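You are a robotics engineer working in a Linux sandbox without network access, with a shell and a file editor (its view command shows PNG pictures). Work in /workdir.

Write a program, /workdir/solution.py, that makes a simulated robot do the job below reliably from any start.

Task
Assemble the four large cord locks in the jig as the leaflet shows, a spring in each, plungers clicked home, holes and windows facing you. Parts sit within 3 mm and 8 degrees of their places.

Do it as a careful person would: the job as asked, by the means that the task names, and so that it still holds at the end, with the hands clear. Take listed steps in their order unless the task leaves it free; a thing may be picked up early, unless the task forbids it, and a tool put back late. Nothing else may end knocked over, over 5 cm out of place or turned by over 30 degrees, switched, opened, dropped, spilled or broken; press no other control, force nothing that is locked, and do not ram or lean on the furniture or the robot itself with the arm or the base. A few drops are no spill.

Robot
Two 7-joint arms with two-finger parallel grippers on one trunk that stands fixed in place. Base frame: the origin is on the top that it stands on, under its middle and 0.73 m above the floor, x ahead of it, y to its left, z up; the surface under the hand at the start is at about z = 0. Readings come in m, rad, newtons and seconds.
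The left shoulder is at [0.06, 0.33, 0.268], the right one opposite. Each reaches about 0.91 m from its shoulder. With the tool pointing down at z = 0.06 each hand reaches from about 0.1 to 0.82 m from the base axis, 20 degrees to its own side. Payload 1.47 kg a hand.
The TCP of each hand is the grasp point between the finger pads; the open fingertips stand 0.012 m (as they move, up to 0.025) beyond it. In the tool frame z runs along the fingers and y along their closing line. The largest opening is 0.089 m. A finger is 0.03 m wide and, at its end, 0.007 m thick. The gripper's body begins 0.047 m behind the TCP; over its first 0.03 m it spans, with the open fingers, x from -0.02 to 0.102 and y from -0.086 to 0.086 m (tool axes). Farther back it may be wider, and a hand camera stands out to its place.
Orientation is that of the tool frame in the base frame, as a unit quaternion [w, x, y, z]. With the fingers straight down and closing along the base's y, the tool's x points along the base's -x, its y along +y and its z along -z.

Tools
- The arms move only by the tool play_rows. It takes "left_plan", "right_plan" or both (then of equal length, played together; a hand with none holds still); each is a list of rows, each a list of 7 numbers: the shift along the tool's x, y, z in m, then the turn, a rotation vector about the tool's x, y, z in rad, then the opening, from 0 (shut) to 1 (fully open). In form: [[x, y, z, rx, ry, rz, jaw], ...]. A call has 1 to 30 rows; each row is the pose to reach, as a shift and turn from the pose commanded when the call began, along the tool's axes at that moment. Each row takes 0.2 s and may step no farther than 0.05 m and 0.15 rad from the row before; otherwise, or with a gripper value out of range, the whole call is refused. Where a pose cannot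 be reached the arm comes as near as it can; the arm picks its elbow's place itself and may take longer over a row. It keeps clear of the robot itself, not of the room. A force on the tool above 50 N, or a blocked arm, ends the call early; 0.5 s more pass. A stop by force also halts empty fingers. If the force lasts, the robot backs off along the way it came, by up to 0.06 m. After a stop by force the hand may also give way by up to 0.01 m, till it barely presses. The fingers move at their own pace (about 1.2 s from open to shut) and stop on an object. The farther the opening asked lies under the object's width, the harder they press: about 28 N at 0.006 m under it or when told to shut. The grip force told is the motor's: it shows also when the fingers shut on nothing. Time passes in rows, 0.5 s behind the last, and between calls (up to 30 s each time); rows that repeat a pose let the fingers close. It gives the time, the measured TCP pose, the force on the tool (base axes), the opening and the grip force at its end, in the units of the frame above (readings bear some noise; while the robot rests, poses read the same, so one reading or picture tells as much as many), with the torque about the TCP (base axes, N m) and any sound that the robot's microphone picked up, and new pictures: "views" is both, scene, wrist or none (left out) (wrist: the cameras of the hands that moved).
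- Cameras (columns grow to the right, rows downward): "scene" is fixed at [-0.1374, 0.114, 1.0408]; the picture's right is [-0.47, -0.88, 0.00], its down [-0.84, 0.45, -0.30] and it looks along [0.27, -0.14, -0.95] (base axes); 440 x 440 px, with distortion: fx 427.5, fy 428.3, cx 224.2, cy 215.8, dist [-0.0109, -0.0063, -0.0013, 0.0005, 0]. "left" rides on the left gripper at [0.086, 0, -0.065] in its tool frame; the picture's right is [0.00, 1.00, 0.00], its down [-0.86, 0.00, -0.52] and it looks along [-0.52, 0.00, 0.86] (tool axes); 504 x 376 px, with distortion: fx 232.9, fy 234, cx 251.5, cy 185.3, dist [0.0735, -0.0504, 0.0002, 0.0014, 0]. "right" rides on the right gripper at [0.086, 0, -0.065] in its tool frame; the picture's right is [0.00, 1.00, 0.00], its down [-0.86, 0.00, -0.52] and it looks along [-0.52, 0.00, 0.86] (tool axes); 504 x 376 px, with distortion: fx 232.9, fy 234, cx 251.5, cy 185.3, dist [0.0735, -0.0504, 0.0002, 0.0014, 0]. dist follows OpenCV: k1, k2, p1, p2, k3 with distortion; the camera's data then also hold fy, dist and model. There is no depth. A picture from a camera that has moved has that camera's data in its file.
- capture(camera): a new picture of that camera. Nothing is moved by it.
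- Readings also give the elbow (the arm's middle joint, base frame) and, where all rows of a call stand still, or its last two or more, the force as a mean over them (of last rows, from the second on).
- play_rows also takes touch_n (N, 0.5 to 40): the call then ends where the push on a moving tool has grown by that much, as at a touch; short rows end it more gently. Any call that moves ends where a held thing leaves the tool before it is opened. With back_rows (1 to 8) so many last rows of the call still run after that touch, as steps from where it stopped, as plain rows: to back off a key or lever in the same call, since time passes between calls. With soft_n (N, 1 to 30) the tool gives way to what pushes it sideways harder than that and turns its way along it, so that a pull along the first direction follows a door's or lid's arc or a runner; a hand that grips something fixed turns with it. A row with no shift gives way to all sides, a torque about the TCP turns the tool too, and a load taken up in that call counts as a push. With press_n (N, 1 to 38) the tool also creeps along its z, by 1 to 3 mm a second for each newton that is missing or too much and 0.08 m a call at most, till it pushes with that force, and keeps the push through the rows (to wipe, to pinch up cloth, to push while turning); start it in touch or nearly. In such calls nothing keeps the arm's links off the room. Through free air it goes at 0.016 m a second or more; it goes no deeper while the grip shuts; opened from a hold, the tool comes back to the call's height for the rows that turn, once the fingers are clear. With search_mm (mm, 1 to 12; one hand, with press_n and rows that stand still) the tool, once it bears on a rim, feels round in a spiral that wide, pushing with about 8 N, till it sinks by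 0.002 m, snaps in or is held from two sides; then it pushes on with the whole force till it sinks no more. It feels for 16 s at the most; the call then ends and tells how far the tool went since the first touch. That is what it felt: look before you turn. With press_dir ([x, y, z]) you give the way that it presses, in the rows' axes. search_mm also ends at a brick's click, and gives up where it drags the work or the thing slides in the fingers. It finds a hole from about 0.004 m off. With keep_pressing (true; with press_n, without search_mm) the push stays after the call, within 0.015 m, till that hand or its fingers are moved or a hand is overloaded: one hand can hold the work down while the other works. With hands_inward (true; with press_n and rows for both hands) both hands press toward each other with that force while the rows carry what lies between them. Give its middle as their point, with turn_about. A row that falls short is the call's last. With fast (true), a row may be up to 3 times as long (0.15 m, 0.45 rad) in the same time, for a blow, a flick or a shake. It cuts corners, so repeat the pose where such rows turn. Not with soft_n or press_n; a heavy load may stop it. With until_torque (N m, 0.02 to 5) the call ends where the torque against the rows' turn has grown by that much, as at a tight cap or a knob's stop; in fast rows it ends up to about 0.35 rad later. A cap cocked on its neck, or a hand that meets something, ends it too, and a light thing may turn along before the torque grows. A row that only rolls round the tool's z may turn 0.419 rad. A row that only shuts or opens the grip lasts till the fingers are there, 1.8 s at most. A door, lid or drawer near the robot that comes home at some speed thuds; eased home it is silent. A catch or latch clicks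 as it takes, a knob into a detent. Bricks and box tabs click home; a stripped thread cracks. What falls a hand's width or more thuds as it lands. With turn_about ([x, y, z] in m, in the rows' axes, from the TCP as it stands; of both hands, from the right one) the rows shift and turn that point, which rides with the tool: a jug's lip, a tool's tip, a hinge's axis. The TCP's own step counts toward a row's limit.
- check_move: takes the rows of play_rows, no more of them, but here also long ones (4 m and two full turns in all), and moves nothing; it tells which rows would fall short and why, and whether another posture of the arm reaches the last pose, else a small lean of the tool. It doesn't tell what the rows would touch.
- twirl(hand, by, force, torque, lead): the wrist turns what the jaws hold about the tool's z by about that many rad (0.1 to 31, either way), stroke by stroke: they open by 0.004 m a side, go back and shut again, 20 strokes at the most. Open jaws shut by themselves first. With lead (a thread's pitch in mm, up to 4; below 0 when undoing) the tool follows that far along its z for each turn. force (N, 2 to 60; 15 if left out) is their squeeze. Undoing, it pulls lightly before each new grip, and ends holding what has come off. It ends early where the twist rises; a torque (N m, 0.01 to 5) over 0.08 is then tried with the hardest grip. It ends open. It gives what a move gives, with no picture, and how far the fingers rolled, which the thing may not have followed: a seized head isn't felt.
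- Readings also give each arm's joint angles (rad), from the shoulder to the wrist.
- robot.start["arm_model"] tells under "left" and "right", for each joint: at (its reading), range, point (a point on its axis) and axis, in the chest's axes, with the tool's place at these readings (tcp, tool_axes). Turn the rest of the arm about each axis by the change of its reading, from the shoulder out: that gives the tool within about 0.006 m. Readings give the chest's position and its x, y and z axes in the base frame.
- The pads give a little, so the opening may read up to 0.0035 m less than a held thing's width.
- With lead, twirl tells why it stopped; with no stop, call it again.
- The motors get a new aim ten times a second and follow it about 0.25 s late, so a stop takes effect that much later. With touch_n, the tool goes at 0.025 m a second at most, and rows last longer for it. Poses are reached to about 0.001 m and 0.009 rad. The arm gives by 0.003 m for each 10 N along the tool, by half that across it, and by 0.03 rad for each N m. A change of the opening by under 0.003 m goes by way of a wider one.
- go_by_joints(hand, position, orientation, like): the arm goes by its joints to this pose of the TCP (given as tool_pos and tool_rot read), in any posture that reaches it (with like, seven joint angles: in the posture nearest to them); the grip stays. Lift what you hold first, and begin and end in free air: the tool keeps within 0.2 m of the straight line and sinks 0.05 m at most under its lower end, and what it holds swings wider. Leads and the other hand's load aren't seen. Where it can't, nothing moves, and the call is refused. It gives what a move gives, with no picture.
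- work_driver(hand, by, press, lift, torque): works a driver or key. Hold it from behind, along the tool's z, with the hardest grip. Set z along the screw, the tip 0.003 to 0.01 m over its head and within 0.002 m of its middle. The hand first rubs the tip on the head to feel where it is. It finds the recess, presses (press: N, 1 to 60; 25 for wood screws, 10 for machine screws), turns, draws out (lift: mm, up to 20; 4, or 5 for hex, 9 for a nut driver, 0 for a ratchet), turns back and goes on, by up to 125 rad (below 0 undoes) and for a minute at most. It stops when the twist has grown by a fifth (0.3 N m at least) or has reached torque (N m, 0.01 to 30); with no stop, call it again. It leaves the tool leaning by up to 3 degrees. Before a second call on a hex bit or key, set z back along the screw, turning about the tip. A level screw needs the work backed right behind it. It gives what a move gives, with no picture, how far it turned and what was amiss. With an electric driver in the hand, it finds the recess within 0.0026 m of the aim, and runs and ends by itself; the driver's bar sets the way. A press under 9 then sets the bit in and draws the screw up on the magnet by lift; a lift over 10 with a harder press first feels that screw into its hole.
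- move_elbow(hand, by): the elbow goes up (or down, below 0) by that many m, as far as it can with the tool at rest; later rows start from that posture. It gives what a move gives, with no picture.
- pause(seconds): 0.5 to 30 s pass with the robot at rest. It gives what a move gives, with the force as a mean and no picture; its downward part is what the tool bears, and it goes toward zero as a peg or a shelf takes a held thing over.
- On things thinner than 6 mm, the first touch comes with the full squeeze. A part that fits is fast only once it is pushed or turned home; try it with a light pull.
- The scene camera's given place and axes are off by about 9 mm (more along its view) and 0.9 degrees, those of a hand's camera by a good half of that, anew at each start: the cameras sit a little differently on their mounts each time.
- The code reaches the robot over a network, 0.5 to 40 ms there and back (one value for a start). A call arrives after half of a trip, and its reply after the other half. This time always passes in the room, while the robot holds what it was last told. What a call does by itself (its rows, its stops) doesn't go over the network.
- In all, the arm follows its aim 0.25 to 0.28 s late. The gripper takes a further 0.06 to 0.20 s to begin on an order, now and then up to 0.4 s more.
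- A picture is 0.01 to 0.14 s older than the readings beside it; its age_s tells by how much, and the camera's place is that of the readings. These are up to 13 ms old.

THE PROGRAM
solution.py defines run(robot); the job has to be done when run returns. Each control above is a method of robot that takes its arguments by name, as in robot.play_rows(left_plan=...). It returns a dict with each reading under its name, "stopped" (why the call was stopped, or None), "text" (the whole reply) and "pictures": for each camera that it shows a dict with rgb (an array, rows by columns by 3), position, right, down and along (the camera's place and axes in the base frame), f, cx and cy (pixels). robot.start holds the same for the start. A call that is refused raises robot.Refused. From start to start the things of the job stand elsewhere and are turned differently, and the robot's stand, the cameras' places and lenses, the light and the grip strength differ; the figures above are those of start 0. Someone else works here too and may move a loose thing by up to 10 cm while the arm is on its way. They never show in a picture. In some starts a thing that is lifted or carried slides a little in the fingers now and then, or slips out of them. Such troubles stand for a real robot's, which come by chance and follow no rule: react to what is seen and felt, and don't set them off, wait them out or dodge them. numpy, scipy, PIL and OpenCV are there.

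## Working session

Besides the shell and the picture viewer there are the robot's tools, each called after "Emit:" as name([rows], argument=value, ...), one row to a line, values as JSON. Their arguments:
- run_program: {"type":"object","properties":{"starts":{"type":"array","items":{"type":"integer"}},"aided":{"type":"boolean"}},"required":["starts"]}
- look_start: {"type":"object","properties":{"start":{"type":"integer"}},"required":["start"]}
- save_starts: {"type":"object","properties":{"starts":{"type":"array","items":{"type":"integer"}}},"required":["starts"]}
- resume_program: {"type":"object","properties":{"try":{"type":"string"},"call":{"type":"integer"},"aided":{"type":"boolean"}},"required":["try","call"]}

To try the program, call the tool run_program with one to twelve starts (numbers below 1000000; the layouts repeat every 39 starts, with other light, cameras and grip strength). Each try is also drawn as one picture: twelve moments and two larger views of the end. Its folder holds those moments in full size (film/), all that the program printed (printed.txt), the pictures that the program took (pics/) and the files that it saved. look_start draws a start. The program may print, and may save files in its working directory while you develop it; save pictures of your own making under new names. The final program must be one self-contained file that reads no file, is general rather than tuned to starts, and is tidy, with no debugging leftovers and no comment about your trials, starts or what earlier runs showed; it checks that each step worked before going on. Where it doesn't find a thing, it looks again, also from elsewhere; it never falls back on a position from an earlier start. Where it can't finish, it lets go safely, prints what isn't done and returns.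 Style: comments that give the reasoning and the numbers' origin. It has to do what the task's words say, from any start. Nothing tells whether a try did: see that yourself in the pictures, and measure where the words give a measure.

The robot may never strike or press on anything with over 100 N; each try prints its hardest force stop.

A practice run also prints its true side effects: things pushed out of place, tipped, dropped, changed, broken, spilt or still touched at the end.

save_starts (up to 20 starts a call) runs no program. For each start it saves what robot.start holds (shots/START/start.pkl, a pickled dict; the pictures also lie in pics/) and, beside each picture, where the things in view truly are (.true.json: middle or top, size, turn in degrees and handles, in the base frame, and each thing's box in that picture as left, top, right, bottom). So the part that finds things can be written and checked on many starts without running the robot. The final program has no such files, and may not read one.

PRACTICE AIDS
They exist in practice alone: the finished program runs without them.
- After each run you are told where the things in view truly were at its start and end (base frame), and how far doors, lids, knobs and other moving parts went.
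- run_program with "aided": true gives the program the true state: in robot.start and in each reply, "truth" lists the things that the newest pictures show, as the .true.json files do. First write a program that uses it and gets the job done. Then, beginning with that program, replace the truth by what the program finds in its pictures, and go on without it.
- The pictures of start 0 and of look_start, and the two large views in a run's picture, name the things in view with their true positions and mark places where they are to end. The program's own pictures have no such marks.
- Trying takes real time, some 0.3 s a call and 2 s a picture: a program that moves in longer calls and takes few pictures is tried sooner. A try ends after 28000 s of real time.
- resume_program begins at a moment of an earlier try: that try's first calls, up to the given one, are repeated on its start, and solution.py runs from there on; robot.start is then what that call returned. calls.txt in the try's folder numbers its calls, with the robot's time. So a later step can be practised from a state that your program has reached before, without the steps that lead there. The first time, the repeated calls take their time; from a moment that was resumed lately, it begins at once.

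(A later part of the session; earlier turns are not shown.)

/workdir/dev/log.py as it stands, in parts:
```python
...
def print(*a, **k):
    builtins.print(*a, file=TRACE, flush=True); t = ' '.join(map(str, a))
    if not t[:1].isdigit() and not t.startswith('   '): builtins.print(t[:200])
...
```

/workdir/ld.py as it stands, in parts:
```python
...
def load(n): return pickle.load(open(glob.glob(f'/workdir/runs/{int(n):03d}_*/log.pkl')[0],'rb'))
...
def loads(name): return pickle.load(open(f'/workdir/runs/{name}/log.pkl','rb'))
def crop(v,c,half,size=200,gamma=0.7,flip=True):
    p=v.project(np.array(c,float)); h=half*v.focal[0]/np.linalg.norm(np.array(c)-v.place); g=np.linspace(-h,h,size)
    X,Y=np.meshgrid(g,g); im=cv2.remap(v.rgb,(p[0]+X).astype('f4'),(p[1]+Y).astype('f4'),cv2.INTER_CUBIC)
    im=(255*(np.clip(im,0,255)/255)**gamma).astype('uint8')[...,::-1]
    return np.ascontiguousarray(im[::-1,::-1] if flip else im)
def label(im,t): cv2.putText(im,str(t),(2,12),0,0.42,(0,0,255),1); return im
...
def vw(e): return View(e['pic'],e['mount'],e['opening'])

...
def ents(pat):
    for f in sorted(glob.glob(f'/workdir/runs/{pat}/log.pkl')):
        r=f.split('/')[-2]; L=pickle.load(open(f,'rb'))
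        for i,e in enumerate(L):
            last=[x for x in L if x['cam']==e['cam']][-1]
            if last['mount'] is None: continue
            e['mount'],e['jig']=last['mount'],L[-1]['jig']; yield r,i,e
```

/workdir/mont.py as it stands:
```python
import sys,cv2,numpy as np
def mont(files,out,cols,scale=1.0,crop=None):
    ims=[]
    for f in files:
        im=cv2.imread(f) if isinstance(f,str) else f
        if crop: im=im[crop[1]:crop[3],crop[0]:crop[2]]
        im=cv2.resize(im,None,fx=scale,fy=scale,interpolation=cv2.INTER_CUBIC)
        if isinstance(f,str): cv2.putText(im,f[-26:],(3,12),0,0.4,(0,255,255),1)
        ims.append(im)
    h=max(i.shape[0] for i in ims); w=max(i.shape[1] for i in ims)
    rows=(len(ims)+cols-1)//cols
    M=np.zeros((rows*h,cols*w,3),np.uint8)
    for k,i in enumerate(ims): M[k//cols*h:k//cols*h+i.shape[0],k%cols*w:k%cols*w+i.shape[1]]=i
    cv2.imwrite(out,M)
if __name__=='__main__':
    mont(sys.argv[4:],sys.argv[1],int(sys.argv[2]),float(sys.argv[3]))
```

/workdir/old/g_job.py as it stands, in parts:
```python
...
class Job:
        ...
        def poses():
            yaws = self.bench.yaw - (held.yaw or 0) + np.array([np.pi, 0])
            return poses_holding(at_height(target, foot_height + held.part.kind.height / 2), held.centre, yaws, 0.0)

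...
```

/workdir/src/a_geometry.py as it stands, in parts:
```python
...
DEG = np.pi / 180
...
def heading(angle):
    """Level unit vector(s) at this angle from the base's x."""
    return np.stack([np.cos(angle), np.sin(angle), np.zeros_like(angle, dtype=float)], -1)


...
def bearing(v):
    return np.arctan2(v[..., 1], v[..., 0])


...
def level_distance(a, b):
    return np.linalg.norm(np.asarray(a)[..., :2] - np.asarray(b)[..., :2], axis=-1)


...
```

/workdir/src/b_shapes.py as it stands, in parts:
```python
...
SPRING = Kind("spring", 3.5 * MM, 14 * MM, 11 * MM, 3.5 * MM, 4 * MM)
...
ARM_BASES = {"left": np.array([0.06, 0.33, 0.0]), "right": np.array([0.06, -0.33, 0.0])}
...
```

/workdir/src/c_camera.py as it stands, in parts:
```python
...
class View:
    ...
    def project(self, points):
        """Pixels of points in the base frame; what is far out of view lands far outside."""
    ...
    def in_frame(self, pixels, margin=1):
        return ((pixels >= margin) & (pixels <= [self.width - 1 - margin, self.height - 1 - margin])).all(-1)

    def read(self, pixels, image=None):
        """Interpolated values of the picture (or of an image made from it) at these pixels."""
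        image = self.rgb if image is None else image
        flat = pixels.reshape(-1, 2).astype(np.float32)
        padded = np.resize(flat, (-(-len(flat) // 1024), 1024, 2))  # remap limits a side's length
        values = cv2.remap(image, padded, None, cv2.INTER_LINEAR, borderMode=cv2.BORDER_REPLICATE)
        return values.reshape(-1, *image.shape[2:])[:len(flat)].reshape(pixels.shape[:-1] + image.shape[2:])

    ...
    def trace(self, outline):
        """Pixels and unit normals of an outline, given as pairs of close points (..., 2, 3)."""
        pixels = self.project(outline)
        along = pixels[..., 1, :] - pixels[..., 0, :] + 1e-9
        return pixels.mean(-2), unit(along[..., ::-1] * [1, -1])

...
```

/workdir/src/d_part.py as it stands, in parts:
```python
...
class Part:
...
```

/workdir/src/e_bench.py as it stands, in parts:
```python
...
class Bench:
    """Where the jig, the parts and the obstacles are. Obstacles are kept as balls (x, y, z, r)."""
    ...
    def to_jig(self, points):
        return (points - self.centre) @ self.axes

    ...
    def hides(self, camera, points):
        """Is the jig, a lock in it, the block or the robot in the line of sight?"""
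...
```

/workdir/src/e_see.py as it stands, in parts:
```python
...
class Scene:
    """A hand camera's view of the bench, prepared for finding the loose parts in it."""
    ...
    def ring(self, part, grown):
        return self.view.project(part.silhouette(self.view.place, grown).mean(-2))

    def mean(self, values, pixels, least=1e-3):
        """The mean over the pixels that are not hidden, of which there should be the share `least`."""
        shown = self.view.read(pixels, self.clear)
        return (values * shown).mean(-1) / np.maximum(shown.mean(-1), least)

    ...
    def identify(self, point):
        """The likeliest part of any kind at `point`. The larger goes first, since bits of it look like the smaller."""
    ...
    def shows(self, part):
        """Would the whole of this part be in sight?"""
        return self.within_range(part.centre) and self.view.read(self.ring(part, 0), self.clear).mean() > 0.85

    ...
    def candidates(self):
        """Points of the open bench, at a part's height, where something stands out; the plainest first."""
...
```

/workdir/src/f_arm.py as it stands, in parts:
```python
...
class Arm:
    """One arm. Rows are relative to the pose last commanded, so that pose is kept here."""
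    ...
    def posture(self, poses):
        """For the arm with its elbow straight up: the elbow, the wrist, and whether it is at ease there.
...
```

Emit:
run_program(starts=[52,54,60,61,63,57], aided=true)

```text
start 52: the program ran to its end; ended at 1316 s after 537 calls; force stops 0; side effects: none; picture: runs/019_start52/film.png
truly, at the start (base frame, m): large lock shell middle [0.305, 0.669, 0.011], turned -66.0 degrees; large lock shell middle [0.244, 0.651, 0.011], turned -147.0 degrees; large lock shell middle [0.216, 0.775, 0.011], turned -165.0 degrees; large lock shell middle [0.411, 0.73, 0.011], turned -156.0 degrees; large lock plunger middle [0.167, 0.228, 0.01], turned 112.0 degrees; large lock plunger middle [0.068, 0.172, 0.01], turned -13.0 degrees; large lock plunger middle [0.222, 0.28, 0.01], turned 116.0 degrees; large lock plunger middle [0.321, 0.189, 0.01], turned 25.0 degrees; cord spool middle [0.505, 0.045, 0.038], turned -52.0 degrees; blue buckle body middle [0.326, 0.007, 0.006], turned -84.0 degrees; black buckle body middle [0.244, 0.008, 0.007], turned -82.0 degrees; cord spool middle [0.565, 0.12, 0.038], turned -104.0 degrees; yellow buckle body middle [0.244, 0.08, 0.006], turned -104.0 degrees; cord spool middle [0.525, 0.2, 0.038], turned -160.0 degrees; buckle leaflet middle [0.504, -0.23, 0.133], turned -90.0 degrees; green buckle body middle [0.163, 0.083, 0.006], turned -95.0 degrees
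truly, at the end (base frame, m): large lock shell middle [0.216, 0.546, 0.026], turned 89.0 degrees; large lock shell middle [0.215, 0.394, 0.026], turned -90.0 degrees; large lock shell middle [0.215, 0.446, 0.026], turned 92.0 degrees; large lock shell middle [0.216, 0.495, 0.026], turned 89.0 degrees; large lock plunger middle [0.068, 0.172, 0.01], turned -13.0 degrees; large lock plunger middle [0.222, 0.28, 0.01], turned 116.0 degrees; large lock plunger middle [0.321, 0.189, 0.01], turned 25.0 degrees; spring block middle [0.31, 0.47, 0.006], turned -90.0 degrees; stock carton middle [0.535, 0.753, 0.147], turned -85.0 degrees
setback: the right arm was stopped on its way
setback: the right arm was stopped on its way
WATCHDOG

start 54: the program ran to its end; ended at 1359 s after 506 calls; force stops 0; side effects: none; picture: runs/019_start54/film.png
truly, at the start (base frame, m): large lock shell middle [0.18, 0.403, 0.011], turned 119.0 degrees; large lock shell middle [0.206, 0.315, 0.011], turned -121.0 degrees; lock spring middle [0.207, 0.455, 0.007], turned 124.0 degrees; large lock shell middle [0.088, 0.413, 0.011], turned 140.0 degrees; lock spring middle [0.227, 0.405, 0.007], turned 144.0 degrees; large lock shell middle [0.365, 0.576, 0.011], turned -40.0 degrees; large lock plunger middle [0.317, 0.327, 0.01], turned 112.0 degrees; large lock plunger middle [0.282, 0.152, 0.01], turned -114.0 degrees; large lock plunger middle [0.356, 0.506, 0.01], turned -73.0 degrees; large lock plunger middle [0.182, 0.256, 0.01], turned 26.0 degrees; cord spool middle [0.555, -0.055, 0.038], turned -52.0 degrees; cord spool middle [0.575, 0.1, 0.038], turned -160.0 degrees; cord spool middle [0.615, 0.02, 0.038], turned -104.0 degrees; blue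 buckle body middle [0.376, -0.093, 0.006], turned -84.0 degrees; yellow buckle body middle [0.294, -0.02, 0.006], turned -104.0 degrees; black buckle body middle [0.294, -0.092, 0.007], turned -82.0 degrees
truly, at the end (base frame, m): large lock shell middle [0.265, 0.444, 0.026], turned 91.0 degrees; large lock shell middle [0.266, 0.396, 0.028], turned -103.0 degrees; lock spring middle [0.207, 0.455, 0.007], turned 124.0 degrees; large lock shell middle [0.088, 0.413, 0.011], turned 140.0 degrees; lock spring middle [0.227, 0.405, 0.007], turned 144.0 degrees; large lock shell middle [0.365, 0.576, 0.011], turned -40.0 degrees; large lock plunger middle [0.317, 0.327, 0.01], turned 112.0 degrees; large lock plunger middle [0.282, 0.152, 0.01], turned -114.0 degrees; large lock plunger middle [0.356, 0.506, 0.01], turned -73.0 degrees; large lock plunger middle [0.182, 0.256, 0.01], turned 26.0 degrees; buckle leaflet middle [0.554, -0.33, 0.133], turned -90.0 degrees
WATCHDOG

start 60: the program ran to its end; ended at 962 s after 325 calls; force stops 0; side effects: none; picture: runs/019_start60/film.png
truly, at the start (base frame, m): large lock shell middle [0.326, 0.422, 0.011], turned -18.0 degrees; lock spring middle [0.302, 0.293, 0.003], turned -137.0 degrees; large lock shell middle [0.279, 0.517, 0.011], turned -37.0 degrees; large lock shell middle [0.25, 0.586, 0.011], turned 169.0 degrees; lock spring middle [0.297, 0.084, 0.007], turned 92.0 degrees; large lock shell middle [0.413, 0.623, 0.011], turned -140.0 degrees; lock spring middle [0.317, 0.135, 0.007], turned 10.0 degrees; large lock plunger middle [0.194, 0.384, 0.01], turned 94.0 degrees; large lock plunger middle [0.402, 0.307, 0.01], turned 32.0 degrees; large lock plunger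 middle [0.203, 0.312, 0.01], turned 77.0 degrees; large lock plunger middle [0.219, 0.144, 0.01], turned 63.0 degrees; cord spool middle [0.575, 0.05, 0.038], turned -160.0 degrees; yellow buckle body middle [0.294, -0.07, 0.006], turned -104.0 degrees; cord spool middle [0.555, -0.105, 0.038], turned -52.0 degrees; blue buckle body middle [0.376, -0.143, 0.006], turned -84.0 degrees; cord spool middle [0.615, -0.03, 0.038], turned -104.0 degrees
truly, at the end (base frame, m): large lock shell middle [0.266, 0.394, 0.026], turned -90.0 degrees; large lock shell middle [0.266, 0.345, 0.026], turned -89.0 degrees; large lock shell middle [0.266, 0.294, 0.026], turned 92.0 degrees; large lock shell middle [0.267, 0.245, 0.026], turned 89.0 degrees; large lock plunger middle [0.194, 0.384, 0.01], turned 94.0 degrees; large lock plunger middle [0.402, 0.307, 0.01], turned 32.0 degrees; large lock plunger middle [0.203, 0.312, 0.01], turned 77.0 degrees; large lock plunger middle [0.219, 0.144, 0.01], turned 63.0 degrees; blue buckle body middle [0.376, -0.143, 0.006], turned -84.0 degrees; black buckle body middle [0.294, -0.142, 0.007], turned -82.0 degrees; yellow buckle body middle [0.294, -0.07, 0.006], turned -104.0 degrees; buckle leaflet middle [0.554, -0.38, 0.133], turned -90.0 degrees; cord spool middle [0.555, -0.105, 0.038], turned -52.0 degrees; cord spool middle [0.615, -0.03, 0.038], turned -104.0 degrees; cord spool middle [0.575, 0.05, 0.038], turned -160.0 degrees
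setback: the fingers met something beside the steel spring
setback: the fingers met something beside the steel spring
setback: the fingers met something beside the steel spring
setback: the steel spring is not where it was
setback: the steel spring is not where it was
setback: the fingers met something beside the steel spring

start 61: the program ran to its end; ended at 606 s after 258 calls; force stops 0; side effects: none; picture: runs/019_start61/film.png
truly, at the start (base frame, m): large lock shell middle [0.677, -0.388, 0.011], turned -119.0 degrees; large lock shell middle [0.542, -0.459, 0.011], turned 84.0 degrees; lock spring middle [0.431, -0.372, 0.007], turned -105.0 degrees; large lock shell middle [0.419, -0.507, 0.011], turned -115.0 degrees; lock spring middle [0.42, -0.655, 0.007], turned -21.0 degrees; large lock shell middle [0.456, -0.323, 0.011], turned 128.0 degrees; lock spring middle [0.537, -0.391, 0.007], turned -90.0 degrees; large lock plunger middle [0.346, -0.262, 0.01], turned -160.0 degrees; large lock plunger middle [0.573, -0.271, 0.01], turned -13.0 degrees; large lock plunger middle [0.456, -0.396, 0.01], turned 131.0 degrees; large lock plunger middle [0.313, -0.295, 0.01], turned -9.0 degrees; spring block middle [0.361, -0.516, 0.006], turned 135.0 degrees; cord lock leaflet middle [0.224, -0.653, 0.133], turned 134.0 degrees; green buckle body middle [0.191, -0.138, 0.006], turned 130.0 degrees; red buckle body middle [0.145, -0.079, 0.006], turned 145.0 degrees; stock carton middle [0.402, -0.875, 0.147], turned 140.0 degrees
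truly, at the end (base frame, m): large lock shell middle [0.409, -0.432, 0.026], turned -45.0 degrees; large lock shell middle [0.445, -0.466, 0.026], turned -46.0 degrees; lock spring middle [0.481, -0.503, 0.024], turned -180.0 degrees; large lock shell middle [0.481, -0.502, 0.026], turned 136.0 degrees; large lock shell middle [0.375, -0.397, 0.026], turned 137.0 degrees; lock spring middle [0.444, -0.466, 0.024], turned -97.0 degrees; large lock plunger middle [0.409, -0.432, 0.037], turned 135.0 degrees; large lock plunger middle [0.375, -0.397, 0.037], turned -46.0 degrees; large lock plunger middle [0.481, -0.502, 0.037], turned -44.0 degrees; large lock plunger middle [0.445, -0.466, 0.037], turned 136.0 degrees; cord lock leaflet middle [0.224, -0.653, 0.133], turned 134.0 degrees; spring block middle [0.361, -0.516, 0.006], turned 135.0 degrees; stock carton middle [0.402, -0.875, 0.147], turned 140.0 degrees; stock carton middle [0.397, -0.871, 0.105], turned 136.0 degrees; cord spool middle [0.018, -0.477, 0.038], turned 65.0 degrees; stock carton middle [0.402, -0.875, 0.063], turned 132.0 degrees
setback: the right arm was stopped on its way
setback: the beige plunger slipped out of the fingers
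setback: the beige plunger slipped out of the fingers

start 63: the program ran to its end; ended at 1445 s after 573 calls; force stops 0; side effects: none; picture: runs/019_start63/film.png
truly, at the start (base frame, m): large lock shell middle [0.245, 0.386, 0.011], turned -89.0 degrees; large lock shell middle [0.4, 0.568, 0.011], turned 138.0 degrees; large lock shell middle [0.441, 0.482, 0.011], turned 122.0 degrees; lock spring middle [0.403, 0.254, 0.007], turned -41.0 degrees; large lock shell middle [0.165, 0.561, 0.011], turned -87.0 degrees; large lock plunger middle [0.431, 0.118, 0.01], turned 122.0 degrees; large lock plunger middle [0.31, 0.171, 0.01], turned -13.0 degrees; large lock plunger middle [0.158, 0.328, 0.01], turned -133.0 degrees; large lock plunger middle [0.275, 0.287, 0.01], turned -44.0 degrees; cord spool middle [0.605, -0.055, 0.038], turned -52.0 degrees; yellow buckle body middle [0.344, -0.02, 0.006], turned -104.0 degrees; cord spool middle [0.625, 0.1, 0.038], turned -160.0 degrees; blue buckle body middle [0.426, -0.093, 0.006], turned -84.0 degrees; cord spool middle [0.665, 0.02, 0.038], turned -104.0 degrees; black buckle body middle [0.344, -0.092, 0.007], turned -82.0 degrees; green buckle body middle [0.263, -0.017, 0.006], turned -95.0 degrees
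truly, at the end (base frame, m): large lock shell middle [0.315, 0.445, 0.026], turned -87.0 degrees; large lock shell middle [0.314, 0.395, 0.026], turned 90.0 degrees; large lock shell middle [0.316, 0.344, 0.026], turned -89.0 degrees; large lock shell middle [0.315, 0.295, 0.026], turned -88.0 degrees; large lock plunger middle [0.315, 0.445, 0.037], turned -90.0 degrees; large lock plunger middle [0.31, 0.171, 0.01], turned -13.0 degrees; large lock plunger middle [0.256, 0.17, 0.01], turned -103.0 degrees; large lock plunger middle [0.314, 0.395, 0.037], turned -89.0 degrees
WATCHDOG

start 57: the program ran to its end; ended at 756 s after 305 calls; force stops 0; side effects: none; picture: runs/019_start57/film.png
truly, at the start (base frame, m): large lock shell middle [0.207, 0.166, 0.011], turned 173.0 degrees; lock spring middle [0.258, 0.357, 0.007], turned 74.0 degrees; large lock shell middle [0.178, 0.054, 0.011], turned -73.0 degrees; large lock shell middle [0.309, 0.03, 0.011], turned 179.0 degrees; lock spring middle [0.295, -0.105, 0.007], turned -47.0 degrees; large lock shell middle [0.31, 0.287, 0.011], turned 87.0 degrees; large lock plunger middle [0.235, -0.097, 0.01], turned -168.0 degrees; large lock plunger middle [0.22, 0.085, 0.01], turned -150.0 degrees; large lock plunger middle [0.367, -0.117, 0.01], turned 43.0 degrees; large lock plunger middle [0.188, -0.2, 0.01], turned 122.0 degrees; stock carton middle [0.585, 0.353, 0.147], turned -85.0 degrees; stock carton middle [0.585, 0.347, 0.105], turned -89.0 degrees; stock carton middle [0.585, 0.353, 0.063], turned -93.0 degrees; cord lock leaflet middle [0.554, 0.07, 0.133], turned -90.0 degrees; spring block middle [0.36, 0.07, 0.006], turned -90.0 degrees; stock carton middle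 [0.585, 0.347, 0.021], turned -88.0 degrees
truly, at the end (base frame, m): large lock shell middle [0.264, 0.145, 0.026], turned 92.0 degrees; large lock shell middle [0.264, 0.096, 0.026], turned -90.0 degrees; large lock shell middle [0.265, 0.044, 0.026], turned -89.0 degrees; lock spring middle [0.265, 0.044, 0.024], turned 45.0 degrees; large lock shell middle [0.266, -0.006, 0.026], turned 90.0 degrees; large lock plunger middle [0.264, 0.145, 0.037], turned -91.0 degrees; large lock plunger middle [0.264, 0.095, 0.037], turned -90.0 degrees; large lock plunger middle [0.265, 0.044, 0.037], turned -92.0 degrees; large lock plunger middle [0.266, -0.006, 0.037], turned 90.0 degrees; black buckle body middle [0.294, -0.392, 0.007], turned -82.0 degrees; buckle leaflet middle [0.554, -0.63, 0.133], turned -90.0 degrees; red buckle body middle [0.203, -0.392, 0.006], turned -80.0 degrees; blue buckle body middle [0.376, -0.393, 0.006], turned -84.0 degrees; yellow buckle body middle [0.294, -0.32, 0.006], turned -104.0 degrees; stock carton middle [0.585, 0.353, 0.147], turned -85.0 degrees; green buckle body middle [0.213, -0.317, 0.006], turned -95.0 degrees
setback: the steel spring slipped out of the fingers
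```

```bash
cd /workdir && cat > su.py <<'E'
import sys,re,glob,collections
for d in sorted(glob.glob(f'runs/{sys.argv[1]}')):
    L=open(d+'/trace.txt').read().splitlines(); C=collections.Counter(); last=0; T=collections.Counter()
    for l in L:
        m=re.match(r'(\d+) \[(\d+)\+([\d.]+)\] (\S*)',l)
        if m:
            k=m[4].split('/'); k=next((x for x in ('can_follow','raise_elbow','park','look_somewhere_new','go_close','set_down','pick') if x in k),'other'); C[k]+=1; T[k]+=float(m[3]); last=m[2]
    print(d[5:],last+'s',' '.join(f"{k[:8]}:{C[k]}/{T[k]:.0f}s" for k in C),'| call time',int(sum(T.values())))
E
python su.py '019_*'; grep -n "TEXT\|setback" runs/019_start52/trace.txt runs/019_start61/trace.txt | cut -c1-330 | head; grep -B4 "right arm was stopped" runs/019_start52/trace.txt runs/019_start61/trace.txt -h | cut -c1-250
```

```text
019_start52 1797s park:24/95s other:52/169s raise_el:96/168s look_som:60/252s go_close:44/205s pick:25/71s can_foll:107/193s set_down:4/12s | call time 1165
019_start54 1799s park:14/52s other:14/54s raise_el:95/192s can_foll:35/75s go_close:112/441s pick:6/16s look_som:53/214s | call time 1043
019_start57 891s park:2/8s raise_el:16/27s other:74/241s go_close:38/163s look_som:23/94s pick:45/117s set_down:8/25s | call time 676
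019_start60 1174s park:1/4s other:44/143s raise_el:20/36s go_close:72/306s pick:36/96s look_som:30/111s can_foll:2/4s | call time 698
019_start61 708s park:2/7s raise_el:7/11s other:90/279s go_close:29/136s pick:43/108s look_som:6/23s can_foll:1/1s | call time 565
019_start63 1794s park:13/44s other:55/195s raise_el:119/247s go_close:100/442s pick:38/94s look_som:46/189s can_foll:16/36s set_down:8/26s | call time 1274
runs/019_start52/trace.txt:185:     TEXT t: 385.7 left_tool_pos: [0.1623, 0.7164, 0.3292] left_tool_rot: [-0.001, 0.966, -0.257, -0.002] left_wrist_force: [0.9, -0.6, 0.2] left_moment: [0.0, -0.01, -0.03] left_opening: 0.0374 left_grip_force: 0.2 left_joint angles: [1.25, 0.314, -2.648, 2.028, 0.147, 1.391, -1.967] left_elbow: [
runs/019_start52/trace.txt:186:setback: the right arm was stopped on its way
runs/019_start52/trace.txt:525:     TEXT t: 1061.7 left_tool_pos: [0.2201, 0.6065, 0.3311] left_tool_rot: [-0.001, -0.706, 0.708, 0.001] left_wrist_force: [0.0, 0.7, 0.0] left_moment: [-0.01, -0.01, -0.01] left_opening: 0.0884 left_grip_force: 0.0 left_joint angles: [-2.304, 1.47, 2.431, 2.11, -0.937, 2.21, -1.504] left_elbow: [
runs/019_start52/trace.txt:527:setback: the right arm was stopped on its way
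runs/019_start61/trace.txt:96:setback: the right arm was stopped on its way
runs/019_start61/trace.txt:276:setback: the beige plunger slipped out of the fingers
runs/019_start61/trace.txt:295:setback: the beige plunger slipped out of the fingers
139 [474+2.1] seat_shell/fetch/find/study/go_close/can_follow right REFUSED ["(row 14: the arm would meet the robot's body; short by 0.032 m and 0.0 rad; another posture of the arm reaches"]
140 [476+1.5] seat_shell/fetch/find/study/go_close/can_follow right REFUSED ["(row 19: the arm would meet the robot's body; short by 0.02 m and 0.017 rad; another posture of the arm reache"]
142 [479+4.3] seat_shell/fetch/find/study/go_close t386 r 24 [ 28.9 -65.8 327.6] [-22.5   0. ] o 0.0377 g 0.0 F [0.2, -0.2, 0.1] 
     TEXT t: 385.7 left_tool_pos: [0.1623, 0.7164, 0.3292] left_tool_rot: [-0.001, 0.966, -0.257, -0.002] left_wrist_force: [0.9, -0.6, 0.2] left_moment: [0.0, -0.01, -0.03] left_opening: 0.0374 left_grip_force: 0.2 left_joint angles: [1.25, 0.314, -
setback: the right arm was stopped on its way
--
430 [1439+3.9] drop_spring/fetch/find/look_somewhere_new t1058 r 20 [131.   46.7 333.6] [160.4   0. ] o 0.0886 g 0.0 F [-0.7, 0.1, 0.2] 
431 [1443+4.0] drop_spring/fetch/find/look_somewhere_new t1062 r 19 [-19.7 196.3 196.9] [164.6   0.1] o 0.0886 g 0.0 F [0.2, -0.3, -0.8] 
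     TEXT t: 1061.7 left_tool_pos: [0.2201, 0.6065, 0.3311] left_tool_rot: [-0.001, -0.706, 0.708, 0.001] left_wrist_force: [0.0, 0.7, 0.0] left_moment: [-0.01, -0.01, -0.01] left_opening: 0.0884 left_grip_force: 0.0 left_joint angles: [-2.304, 1.47,
     #96  
setback: the right arm was stopped on its way
--
73 [239+1.5] seat_shell/feel_for/straight t191 r 3 [ 375.9 -395.3   51.4] [45.  0.] o 0.0269 g 10.9 F [-0.3, -0.4, 0.2] 
74 [240+1.1] seat_shell/let_go/set_jaw t192 r 1 [ 375.8 -395.3   51.3] [45.   0.1] o 0.0342 g 0.0 F [-1.1, -0.1, 0.0] 
76 [242+4.1] seat_shell/look_at t196 r 21 [ 399.3 -372.6   80.8] [44.9 32.6] o 0.0601 g 0.1 F [-0.2, -0.5, -0.8] {'stopped': 'stopped in row 12 (right hand): the arm was blocked (forearm on something outside); the co'}
     #24 shell [0.376, -0.396, 0.026] y-43 t0 
setback: the right arm was stopped on its way
```

```bash
cd /workdir && cat > ev.py <<'E'
# compact event list of a trace
import sys,re
L=open(f'runs/{sys.argv[1]}/trace.txt').read().splitlines(); a,b=(int(x) for x in sys.argv[2:4]) if len(sys.argv)>3 else (0,9999); n=0; o=[]
for l in L:
    m=re.match(r'(\d+) \[(\d+)\+([\d.]+)\] (\S*) (.*)',l)
    if m: n=int(m[1])
    if not a<=n<=b: continue
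    if m:
        k=m[4].split('/'); p=re.search(r' ([lr]) \d+ \[([^]]*)\] \[([^]]*)\]',m[5]); pp=p and p[1]+','.join(f'{float(x):.0f}' for x in (p[2]+' '+p[3]).split())
        if 'can_follow' in k: o.append('X')
        elif 'raise_elbow' in k: o.append('E')
        elif 'park' in k: o.append('P')
        elif k[-1]=='look_somewhere_new': o.append('s'+p[1])
        elif k[-1]=='go_close': o.append('c')
        elif k[-1]=='set_jaw' and 'close_on' in k: o.append(f"{n}:GRIP({pp} {re.search(r' o (\S+) g (\S+)',m[5])[0]})")
        elif k[-1]=='set_jaw': o.append(f"{n}:{'DOWN' if 'set_down' in k else k[0].upper()}({pp})\n")
        if 'heard' in m[5]: o.append(re.search(r"'heard': '[^']*'",m[5])[0][9:])
    elif l.startswith('setback'): o.append(f'{n}:'+l+'\n')
    elif ' add ' in l: o.append('NO' if 'NOT' in l else re.sub(r'(\w\w)\w+ (\w\w)\w+ \[ *(\S+) +(\S+).*?\] (b\S+).*',r'\1\2(\3,\4)\5',l.split('seen ')[1].split(' ->')[0])+('T' if 'axis' in l.split('->')[1] else ''))
print(' '.join(o))
E
python ev.py 019_start54 | cut -c1-900
```

```text
P E E X X c blsh(176.6,400.1)b12.8 blsh(177.8,401.4)b13.3 22:GRIP(l192,410,28,-152,15  o 0.0267 g 7.8) 26:SEAT_SHELL(l281,444,53,-180,15)
 c besh(203.2,314.3)b3.5 34:GRIP(l217,315,28,178,15  o 0.0267 g 8.2) 38:SEAT_SHELL(l276,401,53,-150,15)
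 sl E E sl sl E sl E sl E sl E sl E sl sl E sl E sl sl E sl E sl E c besh(365.7,573.8)b9.6 c c NO c NO c NO E c NO c NO c stsp(358.2,-79.7)b0.3T c NO c stsp(356.7,-73.9)b-1.3 c blpl(313.4,-100.3)b-0.4T c NO sl sl sl sl c blpl(317.6,-112.3)b-2.8T c blsh(288.7,-117.1)b-1.6T c NO sl sl sl sl sl c blsh(386.6,-102.3)b-2.3T c NO E E c NO c stsp(385.9,-79.5)b-1.1 c stsp(306.1,-71.8)b-2.8T c NO c NO c stsp(390.5,-105.8)b-2.2 E c stsp(385.4,-79.7)b-2.3 c NO c NO c stsp(305.8,-71.7)b-1.6T c NO c stsp(385.1,-79.4)b-2.0 c NO c stsp(385.3,-79.6)b-2.7 c c NO E c NO c NO c NO E c NO c NO c c stsp(278.5,491.2)b1.9T c NO c NO sl sl E sl E sl E sl sl E sl sl sl sl E sl sl E sl sl sl E sl sl E sl E sl sl sl E sl E sl sl P X X X X X X sr E X sr X X sr E X X sr X X P P c c blsh(386.7,-101.6)b-2.3T E c NO E P P E sr sr E P P E c NO E E c NO E E E c NO E E E c NO E E E c blpl(390.,-88.9)b2.1T E c NO E E E c bl
```

```bash
cd /workdir && grep "raise_elbow" runs/019_start63/trace.txt | cut -c1-200 | awk 'NR%12==1' | sed -E 's/\[[0-9]+\+/[/; s/[a-z_\/]*raise_elbow move_elbow//' | cut -c1-150; python - <<'E'
from ld import *
for r in ('019_start63','019_start52'):
    S=[x for x in pickle.load(open(f'runs/{r}/poses.pkl','rb')) if x[0]=='left']; a=Arm.__new__(Arm); a.base=ARM_BASES['left']
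    P=np.array([x[1] for x in S]); Q=np.array([x[2] for x in S]); E=np.array([x[3] for x in S]); e,w,ok=a.posture(P); d=level_distance(e,E)
    print(r,' '.join(f"{x*100:.0f}" for x in d))
    bad=np.flatnonzero(d>0.12)[:40:5]
    for i in bad: print(i,(P[i,:3]*1000).round(),(P[i,3:]/DEG).round(),'r',level_distance(P[i],a.base).round(2),'az',(bearing(P[i,:3]-a.base)/DEG).round(),Q[i].round(1),E[i].round(2),e[i].round(2))
E
python - <<'E'
import pickle; s=pickle.load(open('/workdir/shots/0/start.pkl','rb')); print(s['arm_model']['left']['range'])
E
```

```text
9 [1.0]   [[-0.0168, 0.2613, 0.5457], [-0.0721, -0.3251, 0.535]] t: 27.6 left_tool_pos: [0.3384, 0.3644, 0.11] left_tool_rot: [0.001, 0.182, 0.983, 0.
197 [2.0]   [[-0.0245, 0.3676, 0.5491], [-0.0734, -0.3241, 0.5336]] t: 479.0 left_tool_pos: [0.1703, 0.3256, 0.0327] left_tool_rot: [-0.017, 0.97
271 [2.2]   [[-0.0089, 0.3168, 0.5567], [-0.0567, -0.3017, 0.5381]] t: 662.4 left_tool_pos: [0.1866, 0.6236, 0.1099] left_tool_rot
330 [0.8]   [[0.0267, 0.3084, 0.5629], [-0.06, -0.302, 0.5386]] t: 832.9 left_tool_pos: [0.163, 0.7153, 0.3307] left_tool_rot: [-
387 [3.4]   [[0.1628, 0.2251, 0.5226], [-0.0978, -0.3795, 0.5157]] t: 989.5 left_tool_pos: [0.3731, -0.0685, 0.058] left_tool_rot
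418 [0.7]   [[0.0429, 0.2209, 0.5451], [-0.0986, -0.379, 0.5135]] t: 1072.8 left_tool_pos: [-0.1318, 0.4455, 0.0595] left_tool_ro
448 [3.4]   [[0.1103, 0.2211, 0.5392], [-0.0988, -0.3757, 0.5154]] t: 1159.4 left_tool_pos: [0.3523, -0.0443, 0.0579] left_tool_r
472 [3.3]   [[0.1474, 0.199, 0.5213], [-0.1004, -0.3805, 0.5175]] t: 1225.3 left_tool_pos: [0.3254, -0.112, 0.0583] left_tool_rot
501 [1.7]   [[0.1893, 0.573, 0.3703], [-0.0961, -0.3751, 0.5174]] t: 1298.1 left_tool_pos: [0.4604, 0.7285, 0.0609] left_tool_rot
535 [2.7]   [[0.0699, 0.2835, 0.5595], [-0.0989, -0.3781, 0.5185]] t: 1384.6 left_tool_pos: [-0.0954, 0.3754, 0.0595] left_tool_r
019_start63 0 1 7 15 3 3 4 1 4 3 3 2 2 2 1 12 2 2 4 0 6 2 2 2 3 3 2 0 1 0 1 1 1 0 2 2 2 0 2 8 4 1 1 1 5 7 6 7 0 3 0 3 2 2 1 1 1 0 1 1 1 1 1 2 1 1 1 2 3 1 0 1 1 2 2 2 3 1 1 4 2 2 1 3 3 3 4 5 1 2 3 2 3 2 1 1 0 1 1 1 0 5 20 3 7 0 16 18 1 1 17 7 6 6 1 0 0 1 4 2 10 7 6 5 5 0 2 2 1 1 6 2 0 0 1 1 1 1 0 0 2 1 6 5 0 1 9 0 5 11 1 4 8 13 10 4 0 0 13 5 4 6 7 1 2 8 18 1 8 1 2 13 2 3 3 3 0 0 0 0 2 10 5 0 12 1 5 6 4 4 3 4 4 3 4 4 3 4 4 1 4 5 9 1 1 11 9 8 6 7 8 4 6 5 7 5 7 6 6 6 7 6 13 14 5 0 0 3 4 16 9 4 1 1 3 1 5 1 2 2 2 2 2 2 1 1 2 4 5 4 4
3 [338. 365. 110.] [-21.   0.] r 0.28 az 7.0 [-1.  -0.7  0.9  2.8  0.7  0.9  2.1] [-0.    0.17  0.51] [-0.03  0.32  0.55]
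110 [182. 115. 138.] [-196.    0.] r 0.25 az -61.0 [ 0.3 -0.9  0.8  2.9  0.6  1.1  0.3] [-0.15  0.36  0.48] [-0.01  0.46  0.52]
222 [305. 373.  84.] [-90.  -0.] r 0.25 az 10.0 [-2.7  0.7  2.4  3.  -0.7  0.8  1.9] [-0.06  0.44  0.52] [-0.04  0.31  0.55]
019_start52 2 6 6 15 8 2 3 3 1 1 2 2 3 7 6 6 0 2 2 1 2 1 3 3 4 4 4 1 3 3 3 0 5 6 3 4 4 2 1 2 1 0 13 13 6 8 4 5 10 26 3 11 3 11 20 21 32 23 10 15 26 13 19 10 4 4 18 9 10 15 10 14 0 0 0 0 0 3 7 7 6 3 3 1 0 0 0 0 0 0 3 2 2 5 5 2 1 2 1 1 1 0 0 0 4 5 10 3 6 14 23 1 22 19 9 7 9 8 2 1 23 5 27 0 17 15 6 5 4 24 9 7 17 19 6 25 9 5 4 4 14 18 18 18 2 5 6 27 3 13 22 19 15 25 35 35 5 25 4 6 21 26 5 4 35 26 18 5 28 22 11 4 25 37 9 12 28 38
3 [273. 442. 110.] [-0.  0.] r 0.24 az 28.0 [-1.2 -0.8  0.8  2.9  0.7  1.   2.2] [0.01 0.14 0.49] [-0.06  0.26  0.53]
55 [-41. 193. 140.] [-216.    0.] r 0.17 az -126.0 [ 1.5 -1.4  0.7  3.   0.7  1.5  1. ] [0.02 0.61 0.35] [0.21 0.54 0.42]
61 [237. 505.  86.] [-210.    1.] r 0.25 az 45.0 [ 1.7  0.7 -2.3  2.9  0.6  0.8 -1.7] [0.07 0.17 0.52] [-0.02  0.26  0.55]
109 [304. 266.  99.] [39. 12.] r 0.25 az -15.0 [ 1.  -0.8 -0.7  3.  -0.9  0.9 -1.5] [-0.02  0.5   0.5 ] [-0.07  0.38  0.53]
122 [ 71.  84. 110.] [-116.    0.] r 0.25 az -87.0 [ 0.5 -1.3  1.1  2.9  1.1  1.4  1.8] [-0.21  0.41  0.38] [0.05 0.46 0.53]
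133 [253. 178. 109.] [23.  0.] r 0.25 az -38.0 [ 3.   0.9 -2.2  2.9  0.8  1.1 -2.7] [-0.15  0.25  0.46] [-0.04  0.41  0.53]
143 [217. 444.  63.] [-180.    6.] r 0.19 az 36.0 [ 0.2 -0.9 -1.   3.  -0.9  1.1  0.1] [-0.15  0.41  0.47] [-0.05  0.26  0.53]
152 [-62. 117. 111.] [-58.   0.] r 0.25 az -120.0 [-0.4  0.8  2.4  2.9 -0.7  1.  -1.6] [0.26 0.36 0.49] [0.13 0.45 0.53]
[[-3.05433, 3.05433], [-2.02458, 2.05949], [-3.05433, 3.05433], [-0.05236, 3.15905], [-3.05433, 3.05433], [-1.65806, 3.10669], [-3.05433, 3.05433]]
```

```bash
cd /workdir && python - <<'E'
from ld import *
S=[x for x in pickle.load(open('runs/019_start61/poses.pkl','rb')) if x[0]=='right']; a=Arm.__new__(Arm); a.base=ARM_BASES['right']
b=Bench(*loads('019_start61')[-1]['jig'])
P=np.array([x[1] for x in S]); Q=np.array([x[2] for x in S]); E=np.array([x[3] for x in S]); e,w,ok=a.posture(P)
i0=np.argmin(np.linalg.norm(P[:,:3]-[.3993,-.3726,.0808],axis=1))
print('base',b.to_jig(a.base))
for i in range(i0-3,i0+3): print(i,b.to_jig(P[i,:3]).round(2),(P[i,3:]/DEG).round(),Q[i].round(1),'elbow',b.to_jig(E[i]).round(2),'model',b.to_jig(e[i]).round(2),'wrist',b.to_jig(w[i]).round(2))
print('max elbow v',np.sort(b.to_jig(E)[:,0])[-5:])
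E
python ev.py 019_start60 150 400| cut -c1-700; grep -n -B8 -m1 "met something" runs/019_start60/trace.txt | cut -c1-260
```

```text
base [ 0.1772 -0.3446  0.    ]
42 [ 0.   -0.08  0.06] [45.  0.] [ 0.4 -0.2 -0.7  2.8 -0.2  0.5  2.3] elbow [ 0.2  -0.32  0.56] model [ 0.17 -0.34  0.57] wrist [ 0.04 -0.14  0.31]
43 [-0.   -0.08  0.05] [45.  0.] [ 0.4 -0.1 -0.7  2.8 -0.2  0.5  2.3] elbow [ 0.19 -0.31  0.57] model [ 0.17 -0.33  0.57] wrist [ 0.04 -0.14  0.3 ]
44 [-0.   -0.08  0.05] [45.  0.] [ 0.4 -0.1 -0.7  2.8 -0.2  0.5  2.3] elbow [ 0.19 -0.31  0.57] model [ 0.17 -0.33  0.57] wrist [ 0.04 -0.14  0.3 ]
45 [-0.03 -0.07  0.08] [45. 33.] [ 0.8 -0.5 -1.3  2.9  0.1  0.2  1.8] elbow [ 0.31 -0.3   0.53] model [ 0.18 -0.35  0.57] wrist [ 0.07 -0.14  0.31]
46 [-0.03 -0.07  0.08] [45. 33.] [ 0.8 -0.5 -1.2  2.9  0.1  0.2  1.8] elbow [ 0.31 -0.3   0.53] model [ 0.18 -0.35  0.57] wrist [ 0.07 -0.14  0.31]
47 [-0.09 -0.04  0.06] [30. -0.] [ 0.1  0.1 -0.1  2.5  0.   0.5  2.5] elbow [ 0.12 -0.29  0.55] model [ 0.12 -0.28  0.55] wrist [-0.04 -0.1   0.3 ]
max elbow v [0.2242 0.2486 0.2898 0.311  0.3146]
c NO c NO c NO c NO c NO c blpl(287.,-168.9)b-2.6T c blpl(322.2,-145.9)b-0.3T c besh(310.,-77.)b0.6 c NO c NO c NO c NO c blpl(316.9,-162.7)b-1.6T c NO c NO c stsp(373.7,-236.4)b-1.0T c NO c c stsp(373.1,-259.8)b-1.4T c c NO c stsp(366.3,-291.)b-1.0 c stsp(368.2,-292.2)b2.1T sl sl sl sl stsp(369.2,-290.5)b0.2T 205:setback: the fingers met something beside the steel spring
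 c stsp(376.1,-294.3)b4.8T c c NO c c NO c stsp(373.9,-299.4)b-1.1T c stsp(366.,-300.5)b0.1T sl sl stsp(369.9,-293.4)b1.7T 227:setback: the fingers met something beside the steel spring
 c stsp(373.4,-266.9)b-1.5T c NO c stsp(374.2,-237.4)b-0.4T c NO c stsp(364.9,-293.8)b5.8 c stsp(368.4,-292.2)b2.9T sl sl sl stsp(370.3,-291.5)b-1.6T 251:setback: the fingers met something beside the steel spring
 c NO X X c stsp(374.9,-294.5)b6.0T c NO c c stsp(374.2,-259.5)b1.5T c c NO c stsp(365.2,-296.6)b-1.1T c stsp(362.,-304.7)b-2.2T sl sl sl stsp(369.3,-298.8)b0.0T 280:setback: the steel spring is not where it was
 E c c stsp(375.7,-351.6)b2.5T c NO c NO c stsp(372.1,-300.6)b-1.3T E c stsp(367.2,-300.7)b1.0T sl sl stsp(365.,-309.9)b2.0T 301:setback: the steel spring is not where it was
 c c stsp(373.5,-372.3)b-0.0T c c NO c NO c NO c stsp(359.,-269.3)b3.7T c stsp(363.7,-263.5)b4.7T sl sl stsp(369.9,-266.2)b2.1T 325:setback: the fingers met something beside the steel spring

285-201 [661+3.3] drop_spring/fetch/look_somewhere_new t546 l 13 [442.8 -56.6 139.4] [0.  0.1] o 0.0883 g 0.2 F [-0.6, -0.1, 0.0] 
286-     #71  
287-       update_map bepl10 blpl24 blpl19 bepl11 ssp-4 ssp-1 bepl2 ssp4 ssp1 bepl0 bepl-3 blpl4 blpl4 ssp50 ssp0 ssp-1
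288-203 [668+3.9] drop_spring/fetch/pick t552 l 17 [ 373.5 -288.1   55.3] [39.8 -0.1] o 0.0235 g 0.2 F [-0.7, 0.7, -0.1] 
289-     #72  
290-       add seen steel spring [ 369.2 -290.5    3.5] b0.2 axis[0. 1. 0.] -> steel spring [ 367.7 -293.1    3.5] b50.0 axis[-0.17  0.98  0.  ] hs0.00 es0.00
291-204 [673+2.0] drop_spring/fetch/pick/close_on/feel_for/straight t554 l 7 [ 373.6 -288.6   35.3] [39.8 -0. ] o 0.0235 g 0.1 F [-0.2, 0.2, 0.4] {'stopped': 'stopped in row 6 (left hand): the force on the tool changed by as much as was asked; the c'}
292-205 [675+0.9] drop_spring/fetch/pick/close_on/feel_for/straight t556 l 3 [ 373.7 -288.6   35.2] [39.8 -0. ] o 0.0235 g 0.2 F [-1.0, 0.2, 0.7] {'stopped': 'stopped in row 2 (left hand): the force on the tool changed by as much as was asked; the c'}
293:setback: the fingers met something beside the steel spring
```

```bash
cd /workdir && python ev.py 019_start60 40 150| cut -c1-500; python - <<'E'
from ld import *
c=np.array([0.302,0.293,0.0035]); ims=[]
for r,i,e in ents('019_start60'):
    v=vw(e)
    if e['cam']=='left' and v.in_frame(v.project(c),10) and np.linalg.norm(v.place-c)<0.3 and not e['held']:
        b=Bench(*e['jig']); S=Scene(v,b); p=Part(SPRING,None,c,heading(0.8))
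        if b.hides(v.place,c[None])[0]: continue
        q=S.identify(c); near=[x for x in S.candidates()[:30] if level_distance(x,c)<0.012]
        print(i,e['tag'][-12:],S.shows(p),q,round(q.belief,1),(q.centre-c).round(4),q.axis.round(1),len(near),v.read(S.ring(q,0),S.clear).mean().round(2)); ims.append(label(crop(v,c,0.03,160),i))
cv2.imwrite('v/a.png',np.hstack(ims[:6]))
E
```

```text
blsh(250.1,584.8)b18.9 42:GRIP(l249,587,32,-98,6  o 0.0272 g 11.1) 47:SEAT_SHELL(l267,295,52,-179,6)
 sl E sl sl E sl c besh(414.5,621.3)b8.8 besh(414.7,622.9)b12.6 65:GRIP(l414,623,32,-47,0  o 0.0274 g 11.2) 70:SEAT_SHELL(l265,245,51,-178,0)
 c stsp(316.6,135.2)b4.4 c stsp(317.4,135.1)b2.6 stsp(317.7,135.6)b2.2 80:GRIP(l317,135,32,-90,0  o 0.007 g 7.5) 85:DROP_SPRING(l266,394,63,-180,0)
 E E c stsp(374.1,507.9)b5.6 c c stsp(376.5,508.9)b6.2 stsp(373.9,507.7)b5.1 98:GRIP(l376,509,32,-150,6  o 0.007 g 4.8) 102:DROP_SPRING(l268,345,75,-180,6)
 E E c stsp(296.9,84.2)b4.7 E c stsp(298.1,83.2)b4.8 stsp(297.9,83.6)b3.3 113:GRIP(l297,85,32,-120,6  o 0.0069 g 5.2) 117:DROP_SPRING(l267,295,63,-180,6)
 c NO E sl E sl E sl E sl sl c NO sl sl E sl E sl sl E E E
0 locate_jig False steel spring 0.1 [0.0011 0.     0.    ] [0. 1. 0.] 1 0.72
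2 locate_jig False steel spring 1.5 [-0.0009  0.0027  0.0035] [0. 0. 1.] 1 0.66
3 udy/go_close False beige plunger 2.1 [ 0.004  -0.0036  0.0035] [0. 1. 0.] 0 1.0
4 l/fetch/pick False black shell -13.5 [0.0292 0.0327 0.0075] [0. 0. 1.] 0 0.34
38 omewhere_new True black plunger -0.8 [-0.0019  0.0008  0.006 ] [0. 0. 1.] 1 0.7
45 omewhere_new False steel spring 0.2 [0.0021 0.0002 0.    ] [-0.7  0.7  0. ] 1 0.69
```

View /workdir/v/a.png

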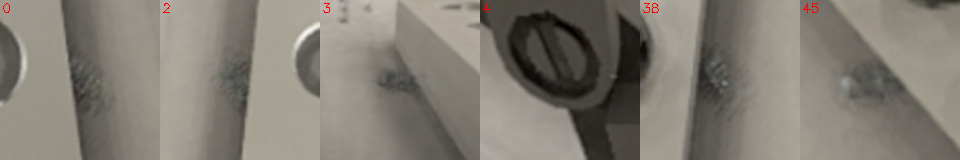

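```bash
cd /workdir && grep -h REFUSED runs/019_*/trace.txt | sed -E 's/^[0-9]+ \[[^]]*\] [a-z_]*\///; s/\(row [0-9]+: //; s/short by.*rad;//; s/fetch\///; s/\(1 is at the shoulder\)//' | cut -c1-110 | sort | uniq -c | sort -rn | head -12; grep -A12 "^3[5-8] " runs/019_start54/trace.txt | grep -v "^--" | sed -n 1,12p | cut -c1-200; python ev.py 019_start61 150 300 | cut -c1-420 | tail -9;  python ev.py 019_start57 120 230 | cut -c1-420
```

```text
     22 find/study/go_close/can_follow right REFUSED ["the arm would meet the robot's body;  another posture of the ar
     21 find/look_somewhere_new/can_follow right REFUSED ['the arm would meet the other arm;  no clear posture reaches
     18 find/study/go_close/can_follow left REFUSED ["the arm would meet the robot's body;  another posture of the arm
     16 look_somewhere_new/can_follow left REFUSED ["the arm would meet the robot's body;  another posture of the arm 
     15 find/study/go_close/can_follow right REFUSED ['the arm would meet the other arm;  another posture of the arm r
     13 find/study/go_close/can_follow left REFUSED ["the arm would meet the robot's body;  no clear posture reaches t
      7 find/study/go_close/can_follow right REFUSED ['the arm would meet the other arm;  no clear posture reaches the
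      6 pick/can_follow right REFUSED ['the arm would meet the other arm;  no clear posture reaches the last p']
      6 find/look_somewhere_new/can_follow right REFUSED ["the arm would meet the robot's body;  no clear posture reac
      4 pick/can_follow left REFUSED ['joint 1, 2 at its end ;  another posture of the a']
      4 look_somewhere_new/can_follow left REFUSED ['joint 1, 7 at its end ;  another posture of the a']
      4 find/study/go_close/can_follow left REFUSED ['the arm would meet the other arm;  another posture of the arm re
36 [121+8.3] seat_shell/bring_over t98 l 24 [275.4 401.   58.3] [-149.8   14.8] o 0.0267 g 8.2 F [-0.4, -0.4, 0.3] 
     #10 shell [0.266, 0.396, 0.041] y-89 t0 tool[-5.  -1.  19.1] held[-7.6  0.  19.9]
37 [129+1.1] seat_shell/feel_for/straight t99 l 1 [275.7 401.1  53. ] [-149.8   14.8] o 0.0267 g 8.4 F [0.1, -0.4, 0.8] 
38 [130+1.5] seat_shell/let_go/set_jaw t100 l 1 [275.6 401.1  52.9] [-149.8   14.8] o 0.0346 g 0.1 F [0.2, 0.1, -0.4] 
40 [132+4.3] seat_shell/look_at t105 l 21 [231.4 395.2  71.3] [-179.7   37.8] o 0.0602 g 0.1 F [-0.5, 0.5, 0.6] 
     #11 shell [0.266, 0.396, 0.028] y77 t36; spring [0.227, 0.405, 0.007] y-36 t0 
42 [136+4.0] seat_shell/fetch/find/look_somewhere_new t109 l 16 [142.5 561.8 139.1] [160.4   0.1] o 0.0884 g 0.1 F [0.6, 0.0, -0.4] 
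     #12  
       update_map besh6 blpl12 blpl10 ssp-4 ssp9 bepl7 blsh11 ssp11
43 [143+2.1] seat_shell/fetch/find/study/go_close/raise_elbow move_elbow  [[-0.0046, 0.1925, 0.5234], [-0.0754, -0.3322, 0.5342]] t: 111.9 left_tool_pos: [0.1428, 0.5617, 0.1392] left_tool_rot: [0.001
44 [145+1.3] seat_shell/fetch/find/study/go_close/raise_elbow move_elbow  [[-0.0046, 0.1925, 0.5234], [-0.0601, -0.3098, 0.5401]] t: 112.9 left_tool_pos: [0.1426, 0.5619, 0.1393] left_tool_rot: [0.001
46 [146+3.1] seat_shell/fetch/find/look_somewhere_new t116 l 12 [378.  565.3 138.7] [171.4  -0.1] o 0.0884 g 0.1 F [0.5, 0.0, 0.2] 
c blpl(456.6,-395.)b9.8 blpl(457.1,-395.5)b10.7 155:GRIP(r456,-396,38,-141,-0  o 0.0145 g 8.6) 'snap' 161:CLICK_PLUNGER(r482,-503,65,44,0)
 X c bepl(313.4,-293.4)b12.3 c bepl(312.9,-293.6)b9.8 c bepl(312.8,-295.5)b11.8 bepl(313.5,-294.7)b5.8 177:GRIP(r312,-294,38,-99,-0  o 0.0146 g 12.6) 'snap' 183:CLICK_PLUNGER(r445,-468,65,45,0)
 c blpl(347.,-261.2)b13.6 E c blpl(345.3,-261.2)b11.5 blpl(346.5,-261.8)b10.6 197:GRIP(r345,-262,37,110,-0  o 0.0146 g 8.1) 'snap' 202:CLICK_PLUNGER(r409,-432,65,45,-0)
 c bepl(574.7,-268.6)b9.3 E c bepl(574.1,-269.2)b9.6 c bepl(573.4,-271.6)b7.3 bepl(577.,-257.7)b2.0 218:GRIP(r573,-267,37,-101,0  o 0.0146 g 11.7) E 221:setback: the beige plunger slipped out of the fingers
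 sr c bepl(483.7,-337.)b7.2 c bepl(485.3,-336.9)b8.6 bepl(484.8,-336.6)b5.0 233:GRIP(r484,-337,38,-26,0  o 0.0143 g 11.6) 235:setback: the beige plunger slipped out of the fingers
 sr c bepl(427.4,-372.3)b8.4 c bepl(426.9,-373.3)b6.5 bepl(427.7,-373.2)b7.3 247:GRIP(r432,-372,38,-163,0  o 0.0144 g 9.3) 'snap' 253:CLICK_PLUNGER(r374,-402,65,74,0)
 P
c stsp(335.4,-50.3)b2.5 stsp(337.4,-51.)b4.8 124:GRIP(l336,-51,32,140,0  o 0.007 g 24.6) 128:DROP_SPRING(l266,144,63,-180,-0)
 c stsp(104.2,97.)b9.7 c c stsp(104.4,96.6)b8.6 stsp(104.3,96.4)b7.9 139:GRIP(l104,97,32,90,-0  o 0.006 g 24.9) 143:DROP_SPRING(l265,94,75,-180,-0)
 c stsp(295.9,-104.7)b4.1 c stsp(296.2,-105.3)b4.8 stsp(296.,-105.1)b3.7 153:GRIP(l295,-106,32,90,0  o 0.0067 g 8.5) E 158:DROP_SPRING(l266,44,63,-180,0)
 c stsp(258.,356.6)b5.2 c stsp(258.5,356.9)b4.7 stsp(259.3,356.3)b5.0 168:GRIP(l258,356,33,140,6  o 0.0068 g 6.2) E 171:setback: the steel spring slipped out of the fingers
 c NO sl c stsp(343.6,232.8)b6.3T c c stsp(344.2,233.1)b4.8T sl sl sl sl sl stsp(345.8,236.1)b4.3T 196:GRIP(l350,248,25,-120,-0  o 0.0065 g 26.0) 200:DOWN(l337,-64,30,-120,-72)
 c stsp(344.2,-53.7)b5.8 E c c stsp(344.9,-52.6)b6.0 E stsp(345.1,-52.9)b3.3 212:GRIP(l344,-52,31,140,0  o 0.0066 g 16.3) 216:DROP_SPRING(l264,-5,74,-180,0)
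 c blpl(234.4,-97.5)b8.0 c blpl(234.8,-98.2)b11.5 c blpl(235.,-96.1)b12.6 c blpl(234.8,-97.1)b10.9 blpl(235.8,-97.7)b10.0
```

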